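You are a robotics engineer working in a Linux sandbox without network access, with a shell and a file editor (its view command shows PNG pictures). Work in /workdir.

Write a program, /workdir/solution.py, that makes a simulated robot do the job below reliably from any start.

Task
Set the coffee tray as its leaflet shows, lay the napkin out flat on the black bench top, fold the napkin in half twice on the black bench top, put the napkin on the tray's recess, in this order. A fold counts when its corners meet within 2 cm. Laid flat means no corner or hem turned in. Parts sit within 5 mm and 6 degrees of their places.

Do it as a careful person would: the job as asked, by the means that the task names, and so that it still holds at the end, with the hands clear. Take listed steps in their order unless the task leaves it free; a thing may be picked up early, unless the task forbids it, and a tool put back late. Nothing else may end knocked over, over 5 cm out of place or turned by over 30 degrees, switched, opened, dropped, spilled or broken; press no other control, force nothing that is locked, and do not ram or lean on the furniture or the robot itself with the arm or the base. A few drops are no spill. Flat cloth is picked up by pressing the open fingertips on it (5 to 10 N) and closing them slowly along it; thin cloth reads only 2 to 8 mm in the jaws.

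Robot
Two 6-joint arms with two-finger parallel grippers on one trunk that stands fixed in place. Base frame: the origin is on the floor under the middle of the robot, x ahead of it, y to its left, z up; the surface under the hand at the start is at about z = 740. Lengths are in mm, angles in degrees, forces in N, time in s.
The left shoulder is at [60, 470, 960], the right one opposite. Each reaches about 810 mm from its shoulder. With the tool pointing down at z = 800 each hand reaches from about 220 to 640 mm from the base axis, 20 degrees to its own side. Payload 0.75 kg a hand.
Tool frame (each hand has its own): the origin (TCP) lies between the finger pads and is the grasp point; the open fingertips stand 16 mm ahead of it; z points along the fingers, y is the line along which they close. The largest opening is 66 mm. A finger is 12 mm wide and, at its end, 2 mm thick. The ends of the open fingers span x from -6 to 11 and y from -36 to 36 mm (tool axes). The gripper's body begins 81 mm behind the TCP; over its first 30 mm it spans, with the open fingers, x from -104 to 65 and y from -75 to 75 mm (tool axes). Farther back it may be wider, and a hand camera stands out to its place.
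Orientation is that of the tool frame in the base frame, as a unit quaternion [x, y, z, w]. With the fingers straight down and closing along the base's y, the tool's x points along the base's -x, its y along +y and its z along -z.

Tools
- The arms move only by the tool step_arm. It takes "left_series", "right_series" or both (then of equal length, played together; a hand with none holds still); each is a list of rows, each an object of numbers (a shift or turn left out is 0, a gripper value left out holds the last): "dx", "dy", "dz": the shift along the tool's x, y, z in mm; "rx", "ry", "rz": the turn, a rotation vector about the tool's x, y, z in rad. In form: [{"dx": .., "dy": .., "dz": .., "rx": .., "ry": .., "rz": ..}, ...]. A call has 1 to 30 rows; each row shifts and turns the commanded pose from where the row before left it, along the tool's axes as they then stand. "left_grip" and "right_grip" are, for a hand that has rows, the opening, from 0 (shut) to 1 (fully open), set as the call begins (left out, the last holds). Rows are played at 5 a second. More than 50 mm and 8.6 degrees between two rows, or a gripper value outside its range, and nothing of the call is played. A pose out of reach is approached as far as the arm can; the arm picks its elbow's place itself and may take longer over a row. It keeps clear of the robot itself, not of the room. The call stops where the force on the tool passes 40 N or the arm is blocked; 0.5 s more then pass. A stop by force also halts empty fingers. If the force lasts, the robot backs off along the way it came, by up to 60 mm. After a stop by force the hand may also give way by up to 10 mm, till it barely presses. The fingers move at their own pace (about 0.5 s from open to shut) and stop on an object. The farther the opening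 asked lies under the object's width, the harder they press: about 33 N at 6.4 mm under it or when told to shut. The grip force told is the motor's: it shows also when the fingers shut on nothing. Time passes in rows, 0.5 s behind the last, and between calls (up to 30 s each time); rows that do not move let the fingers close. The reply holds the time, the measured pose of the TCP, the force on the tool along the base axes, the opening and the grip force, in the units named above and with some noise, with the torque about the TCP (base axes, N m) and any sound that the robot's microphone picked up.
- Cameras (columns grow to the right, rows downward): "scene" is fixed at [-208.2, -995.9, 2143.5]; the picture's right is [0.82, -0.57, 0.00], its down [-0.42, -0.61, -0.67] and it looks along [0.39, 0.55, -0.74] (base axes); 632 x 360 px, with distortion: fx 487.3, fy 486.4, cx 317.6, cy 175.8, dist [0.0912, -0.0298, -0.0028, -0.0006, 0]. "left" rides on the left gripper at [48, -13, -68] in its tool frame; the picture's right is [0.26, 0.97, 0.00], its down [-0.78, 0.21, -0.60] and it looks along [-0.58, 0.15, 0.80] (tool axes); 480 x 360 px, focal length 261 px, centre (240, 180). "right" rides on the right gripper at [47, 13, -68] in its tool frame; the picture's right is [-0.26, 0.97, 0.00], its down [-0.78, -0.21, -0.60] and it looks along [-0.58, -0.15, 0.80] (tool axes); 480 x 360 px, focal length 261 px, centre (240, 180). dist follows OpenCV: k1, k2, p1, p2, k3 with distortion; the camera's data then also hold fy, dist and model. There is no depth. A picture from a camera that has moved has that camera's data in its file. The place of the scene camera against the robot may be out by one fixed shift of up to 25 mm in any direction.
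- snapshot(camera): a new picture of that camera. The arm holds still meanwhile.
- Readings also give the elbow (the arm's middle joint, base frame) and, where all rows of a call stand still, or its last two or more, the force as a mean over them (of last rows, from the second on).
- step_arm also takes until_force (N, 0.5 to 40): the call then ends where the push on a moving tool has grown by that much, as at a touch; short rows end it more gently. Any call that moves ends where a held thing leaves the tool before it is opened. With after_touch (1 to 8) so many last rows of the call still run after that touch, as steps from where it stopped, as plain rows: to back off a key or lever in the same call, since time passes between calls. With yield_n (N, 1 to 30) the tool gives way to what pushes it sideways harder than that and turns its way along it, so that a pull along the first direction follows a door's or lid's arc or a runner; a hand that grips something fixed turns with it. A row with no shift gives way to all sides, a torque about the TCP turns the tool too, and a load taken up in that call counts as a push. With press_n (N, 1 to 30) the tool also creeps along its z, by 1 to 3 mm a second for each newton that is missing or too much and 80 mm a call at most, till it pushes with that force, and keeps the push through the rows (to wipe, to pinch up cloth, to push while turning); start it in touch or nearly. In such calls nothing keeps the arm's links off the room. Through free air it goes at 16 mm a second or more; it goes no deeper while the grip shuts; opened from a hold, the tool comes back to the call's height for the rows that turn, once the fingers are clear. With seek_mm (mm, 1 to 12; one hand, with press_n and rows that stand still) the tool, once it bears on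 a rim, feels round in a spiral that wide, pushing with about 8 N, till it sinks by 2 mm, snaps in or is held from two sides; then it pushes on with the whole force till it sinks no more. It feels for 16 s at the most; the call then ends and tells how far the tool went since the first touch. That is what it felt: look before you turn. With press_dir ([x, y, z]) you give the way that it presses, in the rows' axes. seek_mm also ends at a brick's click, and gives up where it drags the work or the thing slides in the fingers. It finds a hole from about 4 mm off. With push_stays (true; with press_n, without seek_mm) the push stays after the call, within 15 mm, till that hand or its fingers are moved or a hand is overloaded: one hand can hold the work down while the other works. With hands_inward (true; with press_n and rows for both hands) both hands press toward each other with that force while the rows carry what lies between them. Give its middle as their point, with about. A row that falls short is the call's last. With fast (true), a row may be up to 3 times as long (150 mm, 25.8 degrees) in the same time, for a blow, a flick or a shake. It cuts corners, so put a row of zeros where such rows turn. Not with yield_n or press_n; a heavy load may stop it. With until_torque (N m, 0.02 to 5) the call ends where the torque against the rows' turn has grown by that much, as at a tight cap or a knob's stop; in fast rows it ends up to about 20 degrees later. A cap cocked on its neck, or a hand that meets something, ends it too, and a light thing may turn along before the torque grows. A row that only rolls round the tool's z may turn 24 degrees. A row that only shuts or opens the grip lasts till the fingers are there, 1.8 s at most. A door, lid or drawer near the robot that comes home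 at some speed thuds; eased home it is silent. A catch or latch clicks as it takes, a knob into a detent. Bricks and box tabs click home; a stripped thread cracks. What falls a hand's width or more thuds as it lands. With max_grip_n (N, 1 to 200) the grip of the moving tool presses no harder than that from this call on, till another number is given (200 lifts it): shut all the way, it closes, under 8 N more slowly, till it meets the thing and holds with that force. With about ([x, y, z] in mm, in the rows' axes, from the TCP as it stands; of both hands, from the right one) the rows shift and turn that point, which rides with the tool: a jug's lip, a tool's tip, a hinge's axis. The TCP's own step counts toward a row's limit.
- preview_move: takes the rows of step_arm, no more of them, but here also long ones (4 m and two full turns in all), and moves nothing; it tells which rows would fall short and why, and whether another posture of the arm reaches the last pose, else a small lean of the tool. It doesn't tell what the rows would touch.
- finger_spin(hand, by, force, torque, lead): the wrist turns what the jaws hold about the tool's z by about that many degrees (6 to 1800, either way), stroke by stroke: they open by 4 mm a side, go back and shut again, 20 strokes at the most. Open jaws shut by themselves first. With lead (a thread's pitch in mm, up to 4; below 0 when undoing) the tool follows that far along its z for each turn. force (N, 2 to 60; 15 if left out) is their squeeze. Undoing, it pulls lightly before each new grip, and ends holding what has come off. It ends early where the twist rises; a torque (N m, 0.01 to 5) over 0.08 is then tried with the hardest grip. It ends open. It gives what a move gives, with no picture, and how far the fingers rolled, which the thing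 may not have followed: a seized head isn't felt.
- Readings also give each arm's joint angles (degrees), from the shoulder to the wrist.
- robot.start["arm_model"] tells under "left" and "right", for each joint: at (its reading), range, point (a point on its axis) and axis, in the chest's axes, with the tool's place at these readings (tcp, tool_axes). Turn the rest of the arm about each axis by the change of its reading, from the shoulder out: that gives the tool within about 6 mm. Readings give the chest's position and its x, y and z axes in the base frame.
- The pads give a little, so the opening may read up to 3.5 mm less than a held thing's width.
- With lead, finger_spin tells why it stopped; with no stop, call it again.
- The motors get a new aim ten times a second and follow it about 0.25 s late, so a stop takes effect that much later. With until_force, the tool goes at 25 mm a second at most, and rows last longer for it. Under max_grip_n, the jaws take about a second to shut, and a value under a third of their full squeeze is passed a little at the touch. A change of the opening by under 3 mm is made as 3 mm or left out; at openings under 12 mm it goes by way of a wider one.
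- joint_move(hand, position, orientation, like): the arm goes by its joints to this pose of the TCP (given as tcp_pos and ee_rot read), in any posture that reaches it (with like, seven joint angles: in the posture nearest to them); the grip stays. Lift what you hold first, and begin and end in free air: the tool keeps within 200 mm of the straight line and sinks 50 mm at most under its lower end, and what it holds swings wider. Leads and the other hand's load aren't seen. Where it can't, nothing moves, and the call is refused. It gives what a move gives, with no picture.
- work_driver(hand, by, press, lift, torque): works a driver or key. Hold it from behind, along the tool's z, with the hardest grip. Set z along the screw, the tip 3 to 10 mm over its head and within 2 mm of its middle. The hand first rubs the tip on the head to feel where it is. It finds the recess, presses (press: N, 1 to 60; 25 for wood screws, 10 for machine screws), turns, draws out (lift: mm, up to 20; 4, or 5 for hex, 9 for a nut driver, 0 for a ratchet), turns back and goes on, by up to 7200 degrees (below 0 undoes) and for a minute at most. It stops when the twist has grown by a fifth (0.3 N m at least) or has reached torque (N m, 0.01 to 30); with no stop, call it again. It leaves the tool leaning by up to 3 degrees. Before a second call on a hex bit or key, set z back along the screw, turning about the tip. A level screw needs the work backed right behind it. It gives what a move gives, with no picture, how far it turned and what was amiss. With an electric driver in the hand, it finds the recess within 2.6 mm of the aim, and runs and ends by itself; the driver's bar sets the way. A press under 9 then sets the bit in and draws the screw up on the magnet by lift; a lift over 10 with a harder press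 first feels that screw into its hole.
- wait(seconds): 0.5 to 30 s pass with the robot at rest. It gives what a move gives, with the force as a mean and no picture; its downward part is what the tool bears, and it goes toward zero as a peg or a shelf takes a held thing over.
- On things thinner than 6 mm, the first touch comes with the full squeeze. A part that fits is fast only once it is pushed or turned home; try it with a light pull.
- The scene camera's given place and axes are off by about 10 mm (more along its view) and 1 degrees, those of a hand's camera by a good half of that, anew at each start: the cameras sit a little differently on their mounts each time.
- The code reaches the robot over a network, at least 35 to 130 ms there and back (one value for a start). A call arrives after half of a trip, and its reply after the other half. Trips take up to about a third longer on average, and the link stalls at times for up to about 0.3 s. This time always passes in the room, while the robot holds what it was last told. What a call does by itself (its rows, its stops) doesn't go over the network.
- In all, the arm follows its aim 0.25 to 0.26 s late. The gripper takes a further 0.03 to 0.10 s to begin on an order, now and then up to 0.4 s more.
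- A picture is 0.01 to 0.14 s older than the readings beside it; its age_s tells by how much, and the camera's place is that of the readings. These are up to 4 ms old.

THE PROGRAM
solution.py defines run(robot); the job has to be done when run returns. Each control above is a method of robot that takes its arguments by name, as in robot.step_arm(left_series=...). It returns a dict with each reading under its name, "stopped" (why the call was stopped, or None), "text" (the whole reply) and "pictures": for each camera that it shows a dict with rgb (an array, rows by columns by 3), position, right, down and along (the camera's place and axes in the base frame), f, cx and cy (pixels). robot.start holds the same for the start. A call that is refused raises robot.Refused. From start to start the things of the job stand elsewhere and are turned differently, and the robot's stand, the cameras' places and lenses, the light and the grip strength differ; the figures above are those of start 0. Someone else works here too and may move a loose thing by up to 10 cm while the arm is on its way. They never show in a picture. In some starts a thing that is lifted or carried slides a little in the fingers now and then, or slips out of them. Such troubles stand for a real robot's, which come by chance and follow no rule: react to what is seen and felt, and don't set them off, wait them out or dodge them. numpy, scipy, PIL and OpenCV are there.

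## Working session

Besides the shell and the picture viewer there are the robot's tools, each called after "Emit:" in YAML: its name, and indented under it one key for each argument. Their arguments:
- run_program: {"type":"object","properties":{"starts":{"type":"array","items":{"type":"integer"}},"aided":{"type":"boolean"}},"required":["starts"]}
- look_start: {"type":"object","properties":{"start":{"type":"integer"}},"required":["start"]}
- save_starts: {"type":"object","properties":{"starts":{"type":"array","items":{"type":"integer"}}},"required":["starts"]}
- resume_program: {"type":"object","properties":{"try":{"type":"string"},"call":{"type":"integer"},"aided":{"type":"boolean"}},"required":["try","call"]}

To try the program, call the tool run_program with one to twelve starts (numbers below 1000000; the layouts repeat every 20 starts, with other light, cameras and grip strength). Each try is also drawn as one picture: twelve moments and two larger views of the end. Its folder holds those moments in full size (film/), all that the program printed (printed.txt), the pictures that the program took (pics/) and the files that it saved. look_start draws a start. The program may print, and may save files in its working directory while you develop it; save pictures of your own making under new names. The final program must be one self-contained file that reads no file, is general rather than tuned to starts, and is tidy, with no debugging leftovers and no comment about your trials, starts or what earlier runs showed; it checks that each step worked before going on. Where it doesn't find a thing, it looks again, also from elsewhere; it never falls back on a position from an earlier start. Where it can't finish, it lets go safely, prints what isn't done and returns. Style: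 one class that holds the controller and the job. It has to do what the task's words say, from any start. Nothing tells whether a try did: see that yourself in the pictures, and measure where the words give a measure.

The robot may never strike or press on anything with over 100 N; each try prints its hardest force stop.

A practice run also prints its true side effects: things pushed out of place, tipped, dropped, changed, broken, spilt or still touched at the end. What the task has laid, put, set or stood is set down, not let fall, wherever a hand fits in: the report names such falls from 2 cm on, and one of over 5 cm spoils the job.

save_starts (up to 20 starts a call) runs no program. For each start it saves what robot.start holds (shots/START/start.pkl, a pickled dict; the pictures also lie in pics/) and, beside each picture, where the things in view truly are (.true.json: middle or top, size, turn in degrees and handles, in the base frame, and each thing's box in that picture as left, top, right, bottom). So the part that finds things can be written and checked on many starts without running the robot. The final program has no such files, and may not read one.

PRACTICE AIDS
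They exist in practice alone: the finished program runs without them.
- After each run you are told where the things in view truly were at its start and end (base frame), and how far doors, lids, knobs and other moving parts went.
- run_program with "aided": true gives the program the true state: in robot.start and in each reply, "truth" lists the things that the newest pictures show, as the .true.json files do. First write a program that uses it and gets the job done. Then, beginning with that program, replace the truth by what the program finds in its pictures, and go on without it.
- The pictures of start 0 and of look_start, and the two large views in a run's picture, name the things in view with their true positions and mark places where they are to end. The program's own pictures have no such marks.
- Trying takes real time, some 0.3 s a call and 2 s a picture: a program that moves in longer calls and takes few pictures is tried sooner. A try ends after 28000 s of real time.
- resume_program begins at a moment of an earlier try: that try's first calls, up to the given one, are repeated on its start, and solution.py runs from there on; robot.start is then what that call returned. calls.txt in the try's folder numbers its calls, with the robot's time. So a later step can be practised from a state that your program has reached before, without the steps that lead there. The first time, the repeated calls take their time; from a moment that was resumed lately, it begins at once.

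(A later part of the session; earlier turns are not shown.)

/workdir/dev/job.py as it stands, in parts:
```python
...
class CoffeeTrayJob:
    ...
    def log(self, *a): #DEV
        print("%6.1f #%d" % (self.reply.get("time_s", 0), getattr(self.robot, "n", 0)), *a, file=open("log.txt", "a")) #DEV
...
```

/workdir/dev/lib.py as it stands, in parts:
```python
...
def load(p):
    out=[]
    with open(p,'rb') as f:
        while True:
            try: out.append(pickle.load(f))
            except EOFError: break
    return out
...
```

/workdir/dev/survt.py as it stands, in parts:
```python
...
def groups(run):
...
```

```bash
cd /workdir; ls; ls runs 2>/dev/null | tail -20
```

```text
__pycache__
dev
exp
pics
runs
shots
solution.py
src
start0
093_start0
093_start1
093_start13
093_start2
093_start3
093_start4
093_start5
093_start7
094_start0
094_start1
094_start10
094_start11
094_start12
094_start2
094_start3
094_start4
094_start5
094_start6
094_start7
094_start9
```

```bash
cd /workdir; cat dev/cyc.py; cat dev/f.sh dev/c.sh dev/m.py; python3 dev/cyc.py 094; python3 -c "
from PIL import Image; print(Image.open('/tmp/m.png').size)"
```

```text
"cyc.py RUN : for every flatten cycle the survey before, the holds map and the survey after"
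import sys,glob,re,cv2,numpy as np
rows=[]
for d in sorted([d for a in sys.argv[1:] for d in glob.glob('/workdir/runs/%s*'%a)],key=lambda d:int(d.split('start')[1])):
    M=sorted(glob.glob(d+'/map_*'),key=lambda m:(int(re.search(r'map_(\d+)',m)[1]),'holds' in m)); txt=open(d+'/log.txt').read()
    S=[m for m in M if 'survey' in m]; num=lambda m:int(re.search(r'map_(\d+)',m)[1])
    for h in [m for m in M if 'holds' in m]:
        n=num(h); trio=[[m for m in S if num(m)<n][-1],h]+[m for m in S if num(m)>n][:1]; ims=[]
        for m in trio:
            im=cv2.imread(m); t=re.search(r'#%d TRUTH survey \S+ (\[\[.*?\]\])'%num(m),txt)
            if t:
                for k,c in enumerate(eval(t[1])): cv2.putText(im,str(k),(c[1]+90-5,c[0]+40+5),0,.6,(0,255,255) if c[2]<4 else (255,255,0),2)
            im=cv2.resize(im[10:470,50:510],None,fx=.52,fy=.52,interpolation=cv2.INTER_AREA); cv2.putText(im,d.split('start')[1]+' #%d'%num(m),(2,im.shape[0]-4),0,.4,(0,255,255)); ims.append(im)
        ims+=[0*ims[0]]*(3-len(ims)); rows.append(np.hstack(ims+[np.full((ims[0].shape[0],6,3),255,np.uint8)]))
rows+=[0*rows[0]]*(-len(rows)%2)
cv2.imwrite('/tmp/m.png',np.vstack([np.hstack(rows[k:k+2]) for k in range(0,len(rows),2)]))
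#!/bin/bash
# f.sh pattern RUN... : terse lines
p=$1; shift
for r in "$@"; do for d in /workdir/runs/${r}_*; do echo "== $(basename $d)"; grep -hE "$p" $d/log.txt | grep -v CHECKPOINT | sed -E 's/^ *[0-9.]+ //;s/, /,/g;s/np.float64//g;s/np.int64//g;s/([1-9][0-9]*\.[0-9])[0-9]*/\1/g;s/(\b0\.[0-9][0-9])[0-9]*/\1/g;s/\.0\b//g;s/tips \[\[[-0-9]+,-3[0-9]+,2[0-9]+\],/L[/' | cut -c1-${W:-150}; done; done
#!/bin/bash
# c.sh RUN_startN from to
awk -v a=$2 -v b=$3 '{n=substr($2,2)+0; if(n>=a&&n<=b)print}' /workdir/runs/$1/log.txt | grep -v CHECKP | grep -vE "${4:-zzzz}" | sed -E 's/^ *[0-9.]+ //;s/, /,/g;s/np.float64//g;s/np.int64//g;s/([1-9][0-9]*\.[0-9])[0-9]*/\1/g;s/(\b0\.[0-9][0-9])[0-9]*/\1/g;s/\.0\b//g;s/ +/ /g' | cut -c1-150
"m.py cols scale RUN pattern : montage of the maps and peeks of a run"
import sys,glob,re,cv2,numpy as np
cols,scale,run,pat=int(sys.argv[1]),float(sys.argv[2]),sys.argv[3],sys.argv[4]
F=[f for d in sorted(glob.glob('/workdir/runs/%s*'%run)) for f in sorted(glob.glob(d+'/map_*')+glob.glob(d+'/peek_*')+glob.glob(d+'/air_*'),key=lambda m:int(re.search(r'_(\d+)_',m.split('/')[-1])[1])) if re.search(pat,f.split('/')[-1])]
ims=[]
for f in F:
    im=cv2.imread(f); im=im[0:450,40:520] if 'map_' in f else im; c=np.zeros((450 if any('map_' in g for g in F) else 360,480,3),np.uint8)
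    if im.shape[1]>480: im=im[:,76:556]
    c[:im.shape[0],:im.shape[1]]=im; c=cv2.resize(c,None,fx=scale,fy=scale,interpolation=cv2.INTER_AREA); cv2.putText(c,f.split('start')[1][:-4].replace('/map','').replace('/peek',''),(2,c.shape[0]-4),0,.4,(0,255,255)); ims.append(c)
ims+=[0*ims[0]]*(-len(ims)%cols)
cv2.imwrite('/tmp/m.png',np.vstack([np.hstack(ims[k:k+cols]) for k in range(0,len(ims),cols)]))
(1446, 2856)
```

View /tmp/m.png

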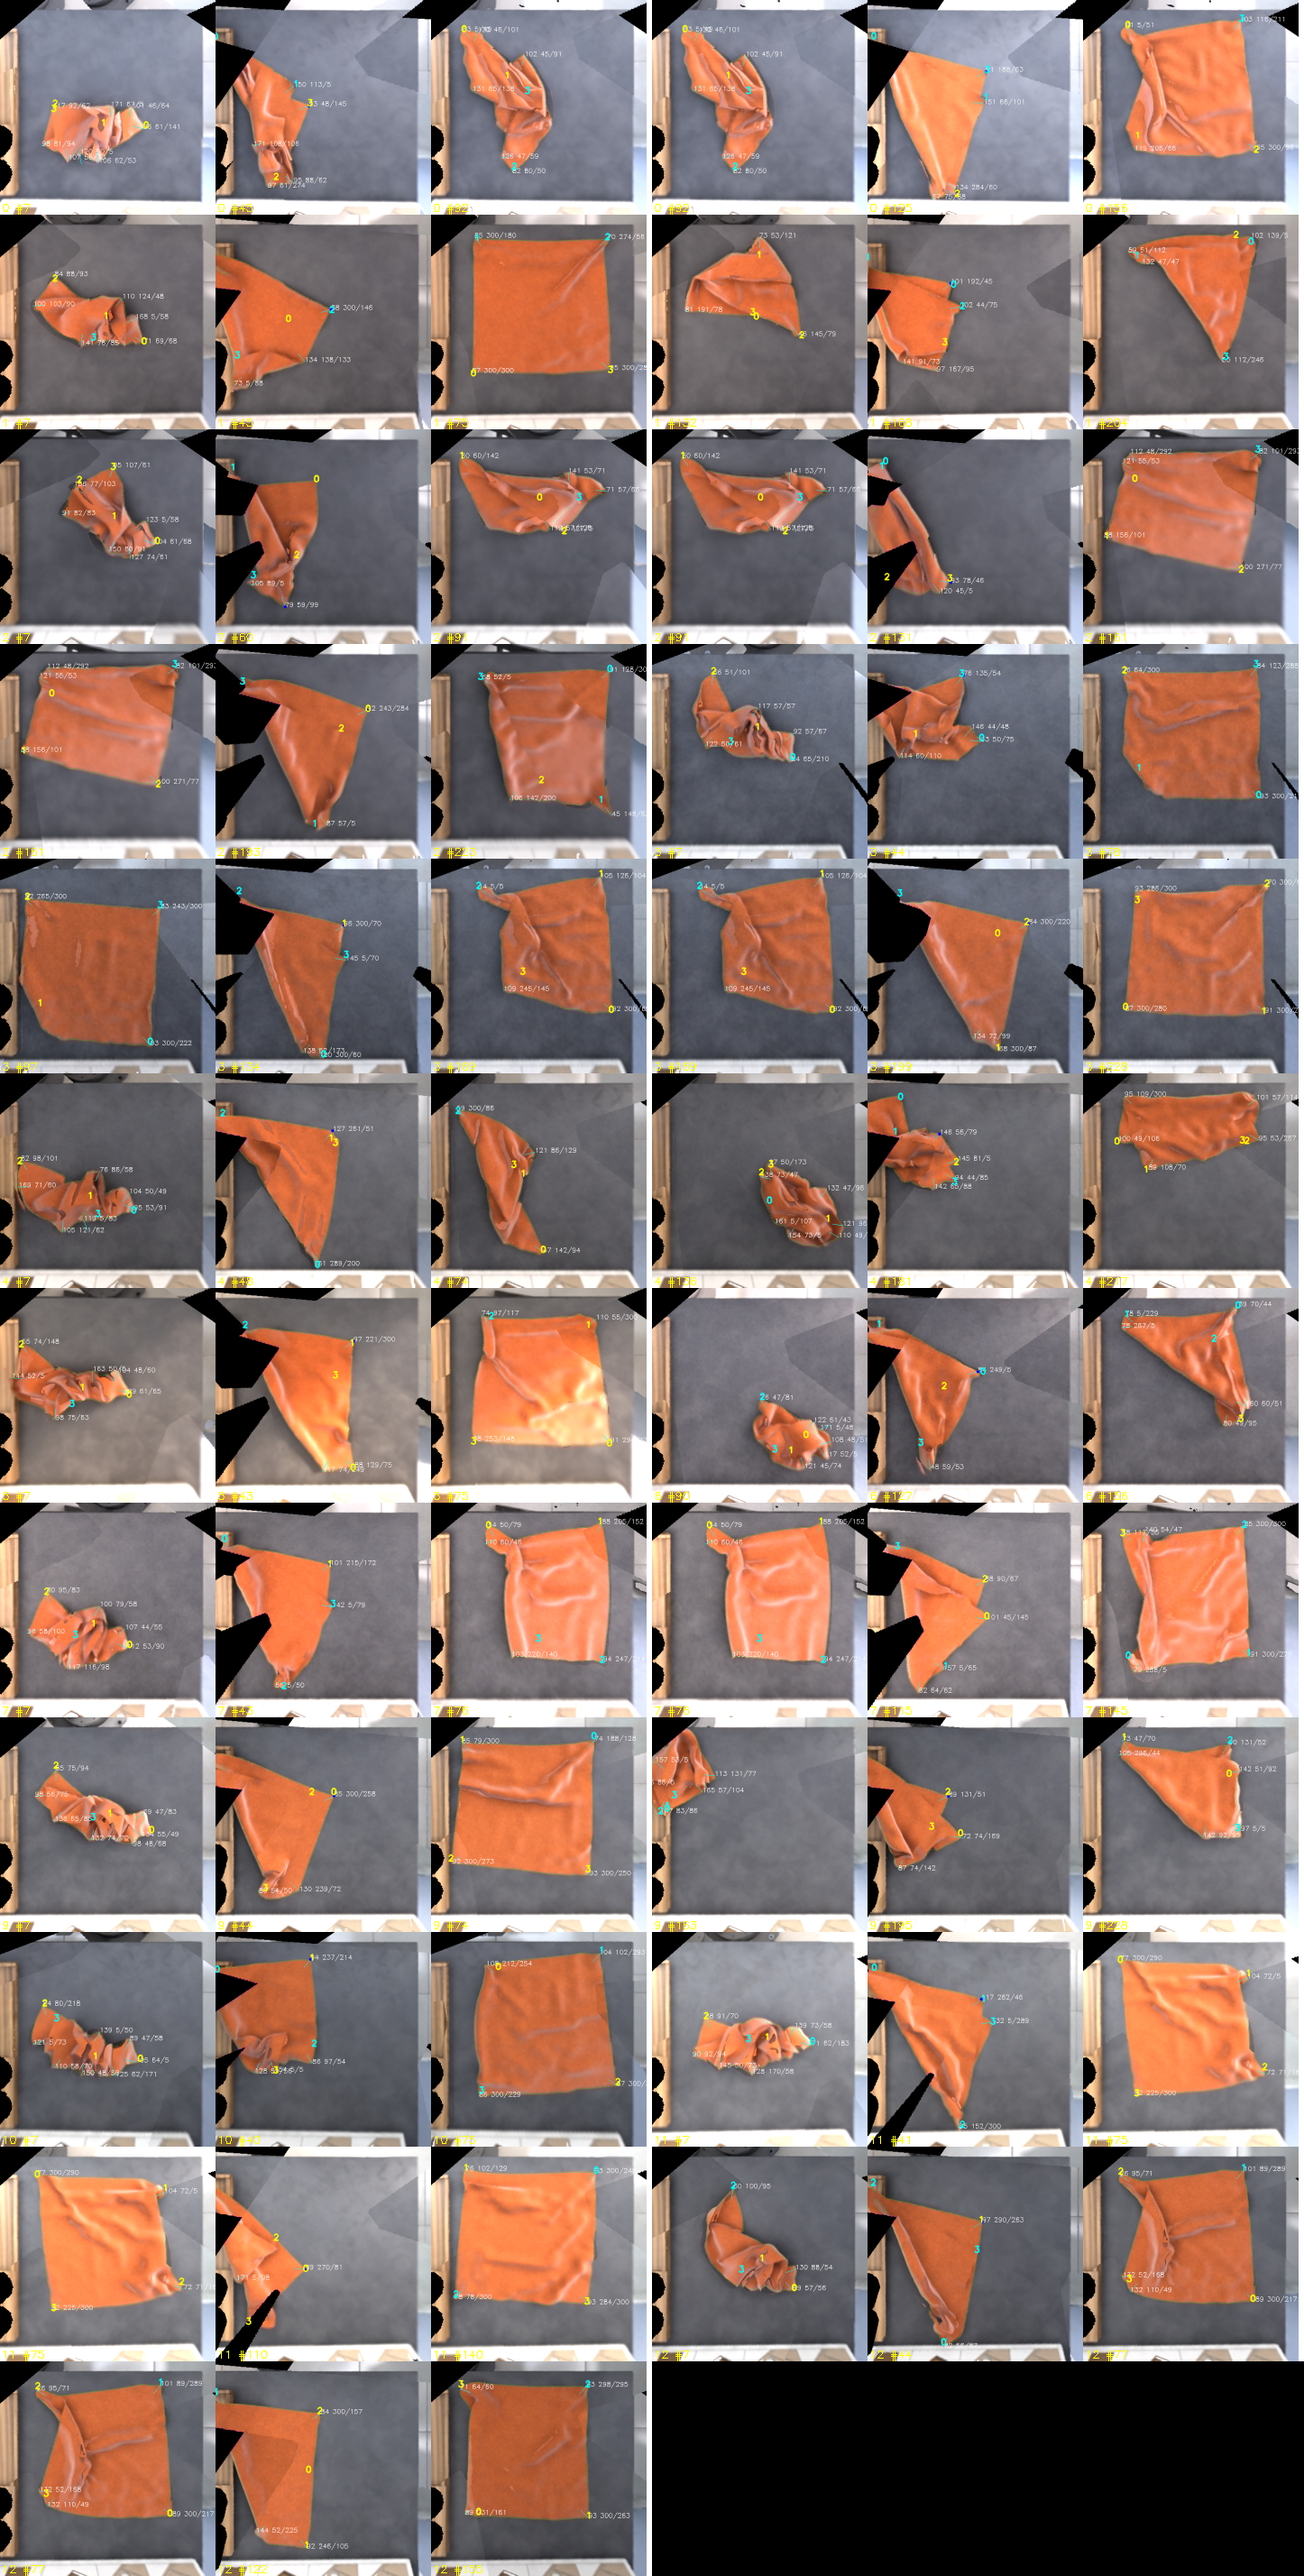

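```bash
cd /workdir; cat > dev/side.py <<'E'
"side.py RUN.. : which side of the first pinch the corner lay on, against the outcome"
import sys,glob,re,numpy as np
for d in sorted([d for a in sys.argv[1:] for d in glob.glob('/workdir/runs/%s*'%a)]):
    L=open(d+'/log.txt').read().split('\n'); cur=None
    for i,l in enumerate(L):
        m=re.search(r'#(\d+) TRUTH from (\[\[.*?\]\])',l)
        if m:
            p=next((x for x in L[i:i+4] if ' press left' in x),None)
            if not p: continue
            inward=float(p.split()[-3]); C=np.array(eval(m[2]),float)[:,:2]; k=int(np.linalg.norm(C,axis=1).argmin())
            a=np.radians(inward); al=C[k]@[np.cos(a),np.sin(a)]; rt=C[k]@[np.sin(a),-np.cos(a)]
            cur='%s #%s corner %d along %d right %d'%(d.split('/')[-1],m[1],k,al,rt)
        if cur and ' caught ' in l and 'TRUTH' not in l: cur+=' | caught %s'%l.split()[3]
        if cur and 'LAY' in l: cur+=' | '+' '.join(l.split()[3:5])
        if cur and 'LAY toward' in l:
            s=next((x for x in L[i:] if 'TRUTH survey' in x),''); m=re.search(r'#(\d+) TRUTH survey (\S+)',s)
            print(cur,'->',m and m.groups()); cur=None
E
python3 dev/side.py 092 093 094
```

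```text
092_start0 #7 corner 3 along 29 right -58 | caught 1.7 | sideways 302 | toward 239 -> ('94', '0.88')
092_start1 #7 corner 2 along -23 right 0 | caught 1.4 | sideways 346 | toward 229 -> ('69', '0.73')
092_start13 #7 corner 0 along -28 right 1 | caught 1.6 | sideways 326 | toward 229 -> ('68', '0.41')
092_start2 #7 corner 2 along 32 right -54 | caught 1.5 | sideways 318 | toward 181 -> ('79', '0.63')
092_start3 #7 corner 0 along -25 right 7 | caught 1.9 | sideways 340 | toward 241 -> ('72', '0.86')
092_start4 #7 corner 2 along -31 right 3 | caught 0.0 | sideways 348 | toward 240 -> ('71', '0.89')
092_start5 #83 corner 3 along -29 right -5 | caught 1.5 | sideways 348 | toward 237 -> ('146', '0.80')
092_start7 #7 corner 2 along -32 right 0 | caught 1.4 | sideways 349 | toward 233 -> ('70', '0.89')
093_start0 #7 corner 3 along 29 right -58 | caught 1.4 | sideways 338 | toward 237 -> ('92', '0.82')
093_start1 #7 corner 2 along -19 right 64 | caught 1.0 | sideways 279 | toward 199 -> ('72', '0.39')
093_start1 #72 corner 3 along -25 right 75 | caught 1.8 | sideways 205 | toward 218 -> ('139', '0.31')
093_start1 #139 corner 3 along 22 right -36 | caught 1.4 | sideways 337 | toward 240 -> ('207', '0.91')
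093_start13 #7 corner 2 along -23 right 72 | caught 0.8 | sideways 340 | toward 347 -> ('75', '0.39')
093_start13 #75 corner 3 along -17 right 65 | caught 1.7 | sideways 319 | toward 337 -> ('150', '0.52')
093_start13 #150 corner 2 along -23 right 74 | caught 1.0 | sideways 336 | toward 227 -> ('211', '0.62')
093_start2 #7 corner 2 along -17 right -19 | caught 1.9 | sideways 259 | toward 344 -> ('85', '0.20')
093_start2 #85 corner 0 along -50 right 7 | caught 1.4 | sideways 296 | toward 267 -> ('162', '0.87')
093_start3 #7 corner 1 along 37 right -1 | caught 1.6 | sideways 186 | toward 245 -> ('73', '0.88')
093_start4 #18 corner 3 along -4 right -7 | caught 1.8 | sideways 209 | toward 312 -> ('91', '0.53')
093_start4 #91 corner 3 along 10 right -11 | caught 2.1 | sideways 265 | toward 233 -> ('156', '0.79')
093_start5 #7 corner 1 along 24 right -39 | caught 1.7 | sideways 327 | toward 218 -> ('72', '0.90')
093_start7 #7 corner 2 along -23 right -73 | caught 1.7 | sideways 336 | toward 223 -> ('77', '0.64')
093_start7 #77 corner 1 along -27 right -80 | caught 1.7 | sideways 289 | toward 286 -> ('148', '0.75')
094_start0 #92 corner 2 along -18 right -44 | caught 1.7 | sideways 333 | toward 216 -> ('156', '0.77')
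094_start1 #7 corner 2 along -20 right 67 | caught 1.8 | sideways 284 | toward 261 -> ('75', '0.92')
094_start1 #132 corner 3 along -21 right 63 | caught 1.8 | sideways 248 | toward 263 -> ('204', '0.40')
094_start10 #7 corner 3 along -13 right 40 | caught 1.5 | sideways 213 | toward 205 -> ('75', '0.90')
094_start11 #7 corner 2 along -30 right -3 | caught 1.7 | sideways 334 | toward 250 -> ('75', '0.80')
094_start11 #75 corner 3 along -17 right 76 | caught 1.7 | sideways 304 | toward 236 -> ('140', '0.89')
094_start12 #7 corner 0 along -26 right -33 | caught 1.2 | sideways 336 | toward 229 -> ('77', '0.78')
094_start12 #86 corner 1 along -24 right 86 | caught 1.5 | sideways 317 | toward 219 -> ('155', '0.83')
094_start2 #7 corner 2 along -17 right -19 | caught 0.0 | caught 1.7 | sideways 296 | toward 303 -> ('91', '0.33')
094_start2 #91 corner 3 along -6 right -9 | caught 1.4 | sideways 266 | toward 278 -> ('161', '0.75')
094_start2 #161 corner 1 along -20 right 1 | caught 1.5 | sideways 336 | toward 231 -> ('223', '0.75')
094_start3 #7 corner 1 along 37 right -2 | caught 1.6 | sideways 176 | toward 213 -> ('78', '0.85')
094_start3 #97 corner 0 along -23 right -72 | caught 1.6 | sideways 322 | toward 223 -> ('169', '0.68')
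094_start3 #169 corner 1 along -34 right 3 | caught 1.6 | sideways 348 | toward 243 -> ('228', '0.86')
094_start4 #136 corner 0 along 47 right 46 | caught 1.8 | sideways 173 | toward 235 -> ('217', '0.42')
094_start5 #7 corner 1 along 25 right -39 | caught 1.5 | sideways 334 | toward 201 -> ('75', '0.82')
094_start6 #90 corner 0 along 14 right -55 | caught 1.8 | sideways 339 | toward 209 -> ('156', '0.38')
094_start7 #7 corner 2 along -24 right -73 | caught 1.7 | sideways 283 | toward 225 -> ('76', '0.69')
094_start7 #76 corner 1 along -27 right -76 | caught 1.9 | sideways 313 | toward 197 -> ('145', '0.77')
094_start9 #7 corner 3 along -8 right -53 | caught 1.7 | sideways 325 | toward 233 -> ('74', '0.88')
094_start9 #163 corner 3 along 71 right -79 | caught 1.7 | sideways 235 | toward 208 -> ('228', '0.37')
```

```bash
cd /workdir; W=170 dev/f.sh "SHAPE|lower |TRUTH (view|down|held|hang|mid|picked|brought)|MIDLINE|present" 093 094 | grep -B1 -vE "^==" | grep -v "^--" | head -90
```

```text
== 093_start0
#365 TRUTH view [[131,43,124],[145,301,143],[16,335,3],[24,47,3]] 0.51 883
#365 lower [[19,333],[26,45]] 289
#367 TRUTH down [[16,61,19],[21,316,26],[9,335,1],[26,46,3]] 0.47 766
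#380 SHAPE [152. 309.] [ 9.  9.  9. 10.] fill 0.93 turn 2 true [9,23,283,283,296,297]
#387 TRUTH mid [[20,74,13],[11,309,11],[8,308,4],[37,55,3]] 0.43 772
#388 TRUTH hang [[70,297,57],[69,364,70],[102,385,3],[161,226,2]] 0.16 942
#397 SHAPE [165. 245.] [ 3. 65. 57. 60.] fill 0.63 turn -4 true [26,97,103,137,154,156]
== 093_start1
#273 TRUTH view [[64,70,4],[142,39,134],[155,309,115],[86,304,1]] 0.43 878
#273 lower [[68,329],[31,53]] 279
#275 TRUTH down [[56,76,0],[38,52,25],[76,324,2],[80,300,1]] 0.43 765
#288 SHAPE [151. 306.] [27. 13. 12. 24.] fill 0.86 turn -9 true [26,41,223,245,260,280]
== 093_start5
#224 TRUTH view [[77,368,1],[162,326,99],[139,60,132],[53,83,3]] 0.46 880
#224 lower [[74,370],[50,82]] 289
#226 TRUTH down [[76,369,1],[102,353,1],[51,80,20],[54,82,4]] 0.48 760
#239 SHAPE [150. 304.] [7. 3. 2. 5.] fill 0.96 turn -5 true [7,17,282,285,293,295]
#247 TRUTH mid [[78,354,1],[90,341,2],[52,98,8],[57,100,3]] 0.45 764
#248 TRUTH hang [[67,341,53],[82,339,65],[60,307,60],[73,315,56]] 0.08 944
#257 SHAPE [153. 160.] [6. 5. 2. 7.] fill 0.92 turn 0 true [7,9,13,15,16,20]
#274 SHAPE [148. 155.] [ 7. 10.  5.  5.] fill 0.92 turn -1 true [10,11,13,18,19,23]
#286 SHAPE [148. 151.] [ 7. 13.  3.  3.] fill 0.93 turn -1 true [10,11,13,18,19,24]
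== 094_start1
#88 MIDLINE [[160,85],[162,315]]
#101 TRUTH held [[273,52,1],[30,69,14],[48,361,2],[277,346,1]] 0.81 763
#102 TRUTH hang [[234,22,51],[216,42,26],[255,328,57],[263,306,48]] 0.14 919
#103 TRUTH down [[155,18,8],[155,43,1],[152,327,1],[156,312,1]] 0.44 775
#112 SHAPE [141. 312.] [ 7. 15. 15. 18.] fill 0.90 turn 0 true [16,25,267,283,292,308]
#120 TRUTH mid [[174,50,3],[160,60,1],[160,303,1],[162,284,2]] 0.42 770
#121 TRUTH hang [[178,308,57],[65,216,1],[183,401,-1],[173,338,71]] 0.17 945
#128 SHAPE [190. 254.] [85.  6.  4. 96.] fill 0.60 turn -13 true [12,105,116,123,131,194]
== 094_start11
#165 MIDLINE [[162,63],[177,295]]
#178 TRUTH held [[43,330,9],[42,43,1],[267,25,2],[294,313,3]] 0.8 760
#179 TRUTH hang [[234,296,19],[261,21,51],[273,26,46],[253,307,45]] 0.11 916
#180 TRUTH down [[165,299,1],[132,12,14],[152,18,12],[155,308,19]] 0.45 764
#189 SHAPE [146. 308.] [ 9.  7. 13.  3.] fill 0.90 turn -3 true [21,23,281,288,288,295]
#197 TRUTH mid [[181,279,1],[148,24,9],[179,57,3],[162,287,13]] 0.43 774
#198 TRUTH hang [[202,312,76],[167,328,42],[198,280,105],[179,346,70]] 0.13 956
#205 SHAPE [164. 173.] [30. 19. 18. 22.] fill 0.82 turn -13 true [24,35,36,56,59,80]
== 094_start9
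#99 MIDLINE [[163,55],[174,287]]
#112 TRUTH held [[53,328,5],[38,34,1],[267,16,1],[280,311,2]] 0.78 759
#113 TRUTH hang [[247,320,54],[252,31,43],[261,28,40],[252,311,50]] 0.12 921
#114 TRUTH down [[140,314,1],[143,25,1],[147,16,2],[151,309,4]] 0.44 765
#123 SHAPE [140. 301.] [ 4.  8.  7. 11.] fill 0.93 turn -1 true [10,14,283,289,292,298]
#130 TRUTH mid [[146,294,1],[151,46,1],[162,44,2],[156,283,6]] 0.41 768
#131 TRUTH hang [[160,329,53],[158,316,57],[169,313,57],[161,333,75]] 0.08 946
#138 SHAPE [146. 161.] [23.  4. 14.  6.] fill 0.88 turn -2 true [9,10,15,15,16,16]
#145 TRUTH picked [[172,159,5],[164,160,1],[181,159,1],[170,141,7]] 0.23 777
#147 TRUTH brought [[165,-12,22],[160,-9,21],[171,-25,15],[138,-6,23]] 0.18 806
#159 SHAPE [135. 149.] [51.  8. 18. 10.] fill 0.72 turn 34 true [6,19,21,27,32,46]
```

```bash
cd /workdir; python3 - <<'E'
import json
t=json.load(open('shots/0/pics/000_scene.true.json')) if 0 else None
import glob
f=glob.glob('shots/0/**/*scene.true.json',recursive=True)[0]
T=json.load(open(f))
T=T if isinstance(T,list) else T.get('things',T)
for t in T:
    if 'napkin' in t['name'] or 'tray' in t['name']: print(t)
E
ls runs/094_start1 | head -50; tail -20 runs/094_start1/printed.txt
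```

```text
{'name': 'napkin', 'centre': [500.0, 206.0, 757.0], 'corners': [[453.0, 283.0, 741.0], [450.0, 119.0, 741.0], [533.0, 97.0, 742.0], [496.0, 313.0, 742.0]], 'top_z': 803.0, 'own_corners': [[496.0, 313.0, 742.0], [491.0, 222.0, 740.0], [450.0, 119.0, 741.0], [461.0, 116.0, 743.0]], 'lies_open': 0.21, 'box': [277, 143, 311, 177]}
{'name': "tray's recess", 'top': [391.0, -72.0, 748.0], 'size': [214.0, 190.0], 'yaw': -90.0}
{'name': 'oak coffee tray', 'centre': [460.0, -72.0, 749.0], 'size': [230.0, 344.0, 18.0], 'yaw': -90.0, 'tilt': 0, 'foot_top_z': [740.0, 758.0], 'box': [273, 168, 384, 251]}
air_019_low.png
air_021_low.png
air_143_low.png
air_145_low.png
calls.txt
ck_c132.pkl
ck_c204.pkl
ck_c7.pkl
ck_c75.pkl
ck_f1_108.pkl
ck_f2_124.pkl
ck_flat87.pkl
ck_mid88.pkl
film
film.png
log.pkl
log.txt
map_007_survey.png
map_045_holds.png
map_045_survey.png
map_047_nearl.png
map_075_survey.png
map_087_survey.png
map_112_folded.png
map_128_folded.png
map_132_survey.png
map_168_holds.png
map_168_survey.png
map_170_nearl.png
map_204_survey.png
pics
printed.txt
solution.py
```

```bash
cd /workdir; ls -t exp | head -40 | tr '\n' ' '; echo; ls runs | sed 's/_start.*//' | uniq -c | awk '{printf "%s(%s) ",$2,$1}' | tail -c 400; echo; W=130 dev/f.sh "firm|press|TRUTH (mid|hang)" 094 093 | grep -B2 -A1 "TRUTH mid" | head -50
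```

```text
n1.py n3.py n2.py common.py common_old.py d1.py g3.py g2.py g1.py h1.py flat5.py t1.py f6.py f5.py f4.py f3.py f2.py f1.py flat4.py flat3.py flat2.py k1.py flat1.py r8.py r7.py r6.py r5.py r4.py r3.py r2.py r1.py p4.py p3.py p2.py p1.py s2.py s1.py flat0.py hang.py cloth7.py 
8(1) 039(1) 040(1) 041(1) 042(1) 043(1) 044(1) 045(1) 046(4) 047(4) 048(4) 049(1) 050(5) 051(5) 052(6) 053(8) 054(6) 055(1) 056(1) 057(1) 058(1) 059(1) 060(1) 061(1) 062(1) 063(1) 064(1) 065(1) 066(1) 067(1) 068(1) 069(1) 070(1) 071(1) 072(1) 073(1) 074(1) 075(8) 076(1) 077(1) 078(1) 079(1) 080(1) 081(1) 082(1) 083(1) 084(1) 085(1) 086(1) 087(1) 088(12) 089(12) 090(8) 091(8) 092(8) 093(8) 094(12) 
#118 press left 57 [0.06 0.99 1.9] [-1.7,1.1,13.1] 0 0 0
#120 firm ('left',8.4)
#120 TRUTH mid [[174,50,3],[160,60,1],[160,303,1],[162,284,2]] 0.42 770
#121 TRUTH hang [[178,308,57],[65,216,1],[183,401,-1],[173,338,71]] 0.17 945
--
#195 press left 56.8 [0.84 0.71 2.7] [-0.6,1.6,9.7] -3 -3 0
#197 firm ('left',3.7)
#197 TRUTH mid [[181,279,1],[148,24,9],[179,57,3],[162,287,13]] 0.43 774
#198 TRUTH hang [[202,312,76],[167,328,42],[198,280,105],[179,346,70]] 0.13 956
--
#128 press left 56.7 [1.6 0.47 2.3] [2.4,-1.7,13.8] -1 -1 0
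#130 firm ('left',9)
#130 TRUTH mid [[146,294,1],[151,46,1],[162,44,2],[156,283,6]] 0.41 768
#131 TRUTH hang [[160,329,53],[158,316,57],[169,313,57],[161,333,75]] 0.08 946
--
#385 press left 56.1 [0.64 1 2] [-0.2,0.7,14.9] 2 2 0
#387 firm left 8.8 [1.4 1.9 2.  ] [0.1,1.7,16.5] 2 2 0
#387 TRUTH mid [[20,74,13],[11,309,11],[8,308,4],[37,55,3]] 0.43 772
#388 TRUTH hang [[70,297,57],[69,364,70],[102,385,3],[161,226,2]] 0.16 942
--
#245 press left 55.9 [0.57 0.7  2.9] [-0.2,-0.5,13.8] -5 -5 0
#247 firm left 8.5 [3.1 1.8 3.6] [-2,2.7,16.1] -5 -5 0
#247 TRUTH mid [[78,354,1],[90,341,2],[52,98,8],[57,100,3]] 0.45 764
#248 TRUTH hang [[67,341,53],[82,339,65],[60,307,60],[73,315,56]] 0.08 944
```

```bash
cd /workdir; for r in 081 082 083 084 085 086 087; do for d in runs/${r}_*; do echo "== $d"; grep -vE "CHECKP" $d/log.txt | sed -E 's/^ *[0-9.]+ //;s/, /,/g;s/np.float64//g;s/np.int64//g;s/([1-9][0-9]*\.[0-9])[0-9]*/\1/g;s/(\b0\.[0-9][0-9])[0-9]*/\1/g;s/\.0\b//g' | cut -c1-140 | head -14; done; done
```

```text
== runs/081_start7
#278 VARIANT ['080_start7','f1_278','278','[(10,44,0),(20,44,0),(5,44,0),(10,44,1),(20,44,1),(10,44,2),(20,44,2),(6,44,3),(28,44,1),(15,44,0
#282 TRUTH folded [[69,334,1],[60,45,1],[63,46,10],[75,329,6]] 0.5 755
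#290 TEST 10 44 0 F 15 z 1.7 gap 12 take [24. 35.] left [ 3. 12.] [289. 283.]
#299 TEST 20 44 0 F 24 z 1.6 gap 34.6 take [ 1. -0.] left [-0. -1.] [287. 272.]
#307 TEST 5 44 0 F 10 z 2.1 gap 2.2 take [31. 46.] left [12. 11.] [289. 275.]
#316 TEST 10 44 1 F 13 z 1.9 gap 11 take [24. 27.] left [-3. -3.] [278. 266.]
#324 TEST 20 44 1 F 22 z 2 gap 10.6 take [18. 25.] left [1. 8.] [283. 271.]
#336 TEST 10 44 2 F 12 z 1.9 gap 9.1 take [ 6. 35.] left [-1. 26.] [284. 265.]
#342 STOPPED stopped in row 1 (left hand): the held thing left the tool; the commanded pose is now the measured one []
#347 TEST 20 44 2 F 22 z 1.7 gap 10.6 take [16. 17.] left [ 2. -1.] [285. 240.]
#357 TEST 6 44 3 F 8 z 2.1 gap 1.9 take [-1. -2.] left [-2. -4.] [285. 243.]
#365 TEST 28 44 1 F 38 z 1.7 gap 11.8 take [36. 36.] left [10.  5.] [290. 253.]
#372 TEST 15 44 0 F 19 z 1.9 gap 31.9 take [4. 4.] left [0. 0.] [287. 255.]
#377 STOPPED stopped in row 1 (left hand): the held thing left the tool; the commanded pose is now the measured one []
== runs/082_start7
#278 VARIANT ['080_start7','f1_278','278','-10','18','44','20','190']
#282 TRUTH folded [[69,334,1],[60,45,1],[63,46,10],[75,329,6]] 0.5 755
#287 press [[72,334,1],[63,45,1],[66,46,10],[78,329,6]] 0.5 15 tips [[7,-388,261],[133,186,2]] [35.8,43.7]
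#287 F [1.7,-0.9,23.5]
#289 mid [[76,328,1],[63,50,1],[54,69,8],[75,313,9]] 0.47 17 tips [[6,-388,261],[133,185,2]] [35.8,1.7]
#290 hang [[169,391,1],[113,180,1],[67,316,53],[60,340,55]] 0.18 200 tips [[6,-388,261],[120,330,188]] [35.8,1.7]
#293 TRUTH h [[423,336,741],[368,126,741],[322,261,793],[314,284,796]] 0.18 941
#301 TRUTH folded [[203,288,1],[102,119,1],[44,170,3],[38,170,6]] 0.33 770
#301 SHAPE [200. 235.] [ 3. 97. 15. 87.] fill 0.62 turn 10 true [7,77,82,197,198,203]
#301 end [[206,288,1],[105,119,1],[47,170,3],[41,170,6]] 0.33 30 tips [[7,-388,262],[71,112,178]] [65.8,65.5]
== runs/083_start7
#278 VARIANT ['080_start7','f1_278','278','-10','25','44','200','190']
#282 TRUTH folded [[69,334,1],[60,45,1],[63,46,10],[75,329,6]] 0.5 755
#287 press [[72,334,1],[63,45,1],[66,46,10],[78,329,6]] 0.5 15 tips [[7,-388,261],[132,186,2]] [35.8,43.7]
#287 F [-0.3,0.9,27.8]
#289 mid [[77,328,1],[63,50,1],[55,70,9],[75,313,9]] 0.47 17 tips [[6,-388,261],[132,184,2]] [35.8,4.6]
#290 hang [[158,390,1],[118,178,1],[64,317,53],[62,344,55]] 0.18 201 tips [[6,-388,261],[120,331,188]] [35.8,1.7]
#293 TRUTH h [[412,335,741],[373,123,741],[319,262,794],[316,288,795]] 0.18 941
#301 TRUTH folded [[179,291,1],[139,93,1],[60,176,1],[48,177,1]] 0.31 776
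#301 SHAPE [152. 283.] [66. 47. 54. 75.] fill 0.64 turn -22 true [12,115,124,165,174,202]
#301 end [[182,291,1],[142,93,1],[63,176,1],[51,177,1]] 0.31 36 tips [[8,-388,262],[71,112,179]] [65.8,65.5]
== runs/084_start7
#278 VARIANT ['080_start7','f1_278','278','-20','18','36','20','190']
#282 TRUTH folded [[69,334,1],[60,45,1],[63,46,10],[75,329,6]] 0.5 755
#287 press [[72,334,1],[63,45,1],[66,46,10],[78,329,6]] 0.5 15 tips [[7,-388,261],[123,186,2]] [35.8,35.8]
#287 F [2.1,-1.5,24]
#289 mid [[74,328,1],[63,51,1],[55,68,9],[73,311,10]] 0.47 16 tips [[6,-388,261],[123,186,2]] [35.8,1.7]
#290 hang [[42,340,1],[179,181,1],[88,306,51],[68,339,56]] 0.2 201 tips [[6,-388,261],[120,331,188]] [35.8,1.7]
#293 TRUTH h [[297,285,741],[434,126,741],[343,251,792],[323,284,796]] 0.2 941
#301 TRUTH folded [[47,250,1],[184,134,1],[70,178,1],[55,178,2]] 0.33 778
#301 SHAPE [188. 235.] [ 2. 98. 79. 11.] fill 0.64 turn 7 true [15,72,76,122,136,180]
#301 end [[50,250,1],[187,134,1],[73,178,1],[58,178,2]] 0.33 38 tips [[7,-388,262],[71,112,179]] [65.8,65.8]
== runs/085_start7
#278 VARIANT ['-10','7','56','0','190']
#282 TRUTH folded [[69,334,1],[60,45,1],[63,46,10],[75,329,6]] 0.5 755
#289 mid [[75,317,1],[64,61,1],[66,62,10],[75,304,7]] 0.45 21 tips [[6,-388,261],[135,187,2]] [35.8,6.7]
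#292 TRUTH m [[330,262,741],[319,6,741],[321,7,750],[330,249,747]] 0.45 761
#294 hang [[53,332,55],[63,327,55],[54,318,61],[87,370,67]] 0.1 200 tips [[8,-390,263],[120,332,187]] [65.8,3.1]
#297 TRUTH h [[308,280,795],[318,273,795],[308,265,801],[341,316,807]] 0.1 940
#305 TRUTH folded [[51,182,1],[55,176,2],[48,168,1],[55,164,6]] 0.25 765
#305 SHAPE [150. 157.] [ 6.  2. 13.  5.] fill 0.95 turn 5 true [7,9,11,13,14,19]
#305 end [[54,182,1],[58,176,2],[51,168,1],[58,164,6]] 0.25 25 tips [[7,-391,264],[72,115,180]] [65.8,66]
== runs/086_start7
#278 VARIANT ['-10','7','66','0','190']
#282 TRUTH folded [[69,334,1],[60,45,1],[63,46,10],[75,329,6]] 0.5 755
#289 mid [[73,309,1],[63,74,1],[66,75,11],[75,298,11]] 0.41 41 tips [[6,-388,261],[133,184,2]] [35.8,3.1]
#292 TRUTH m [[328,254,741],[318,19,741],[321,20,751],[330,243,751]] 0.41 781
#294 hang [[57,321,60],[69,315,67],[59,307,73],[58,344,72]] 0.08 214 tips [[8,-390,263],[121,330,187]] [65.8,2.2]
#297 TRUTH h [[312,265,800],[324,260,808],[314,251,814],[313,288,812]] 0.08 954
#305 TRUTH folded [[52,178,1],[63,164,2],[53,153,1],[55,166,9]] 0.27 764
#305 SHAPE [152. 165.] [ 5. 11. 11.  3.] fill 0.93 turn 4 true [11,15,15,15,18,25]
#305 end [[55,178,1],[66,164,2],[56,153,1],[58,166,9]] 0.27 24 tips [[7,-390,265],[71,114,180]] [65.8,66]
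== runs/087_start7
#278 VARIANT ['-10','6','40','36','190']
#282 TRUTH folded [[69,334,1],[60,45,1],[63,46,10],[75,329,6]] 0.5 755
#288 press left 35.8 [0.93 0.25 1.7] [4.8,-5.3,13] -2 -2 0
#290 firm left 2.4 [1 0.64 1.9] [-2.6,2.3,9.6] -2 -2 0
#290 pre [[93,335,1],[81,46,1],[84,47,9],[98,329,5]] 0.46 23 tips [[6,-388,260],[203,183,2]] [35.8,2.4]
#293 pre [[93,337,1],[82,45,1],[84,46,9],[98,332,6]] 0.47 22 tips [[6,-388,260],[202,191,43]] [35.8,30.2]
#304 mid [[94,332,1],[79,54,1],[77,61,9],[94,318,5]] 0.44 36 tips [[6,-389,261],[133,186,2]] [35.8,1.7]
#307 TRUTH m [[349,277,741],[334,-1,741],[332,6,749],[349,263,745]] 0.44 776
#309 hang [[161,344,1],[167,221,1],[64,321,56],[69,345,54]] 0.15 200 tips [[8,-385,264],[120,333,186]] [65.8,1.7]
#312 TRUTH h [[416,289,741],[422,166,741],[318,266,796],[323,291,794]] 0.15 940
#320 TRUTH folded [[180,290,1],[168,169,1],[40,163,2],[46,171,1]] 0.36 770
#320 SHAPE [201. 240.] [  4. 114.  33.  47.] fill 0.66 turn 12 true [10,122,122,128,179,189]
#320 end [[183,290,1],[171,169,1],[43,163,2],[49,171,1]] 0.36 30 tips [[7,-387,262],[72,113,177]] [65.8,65.5]
```

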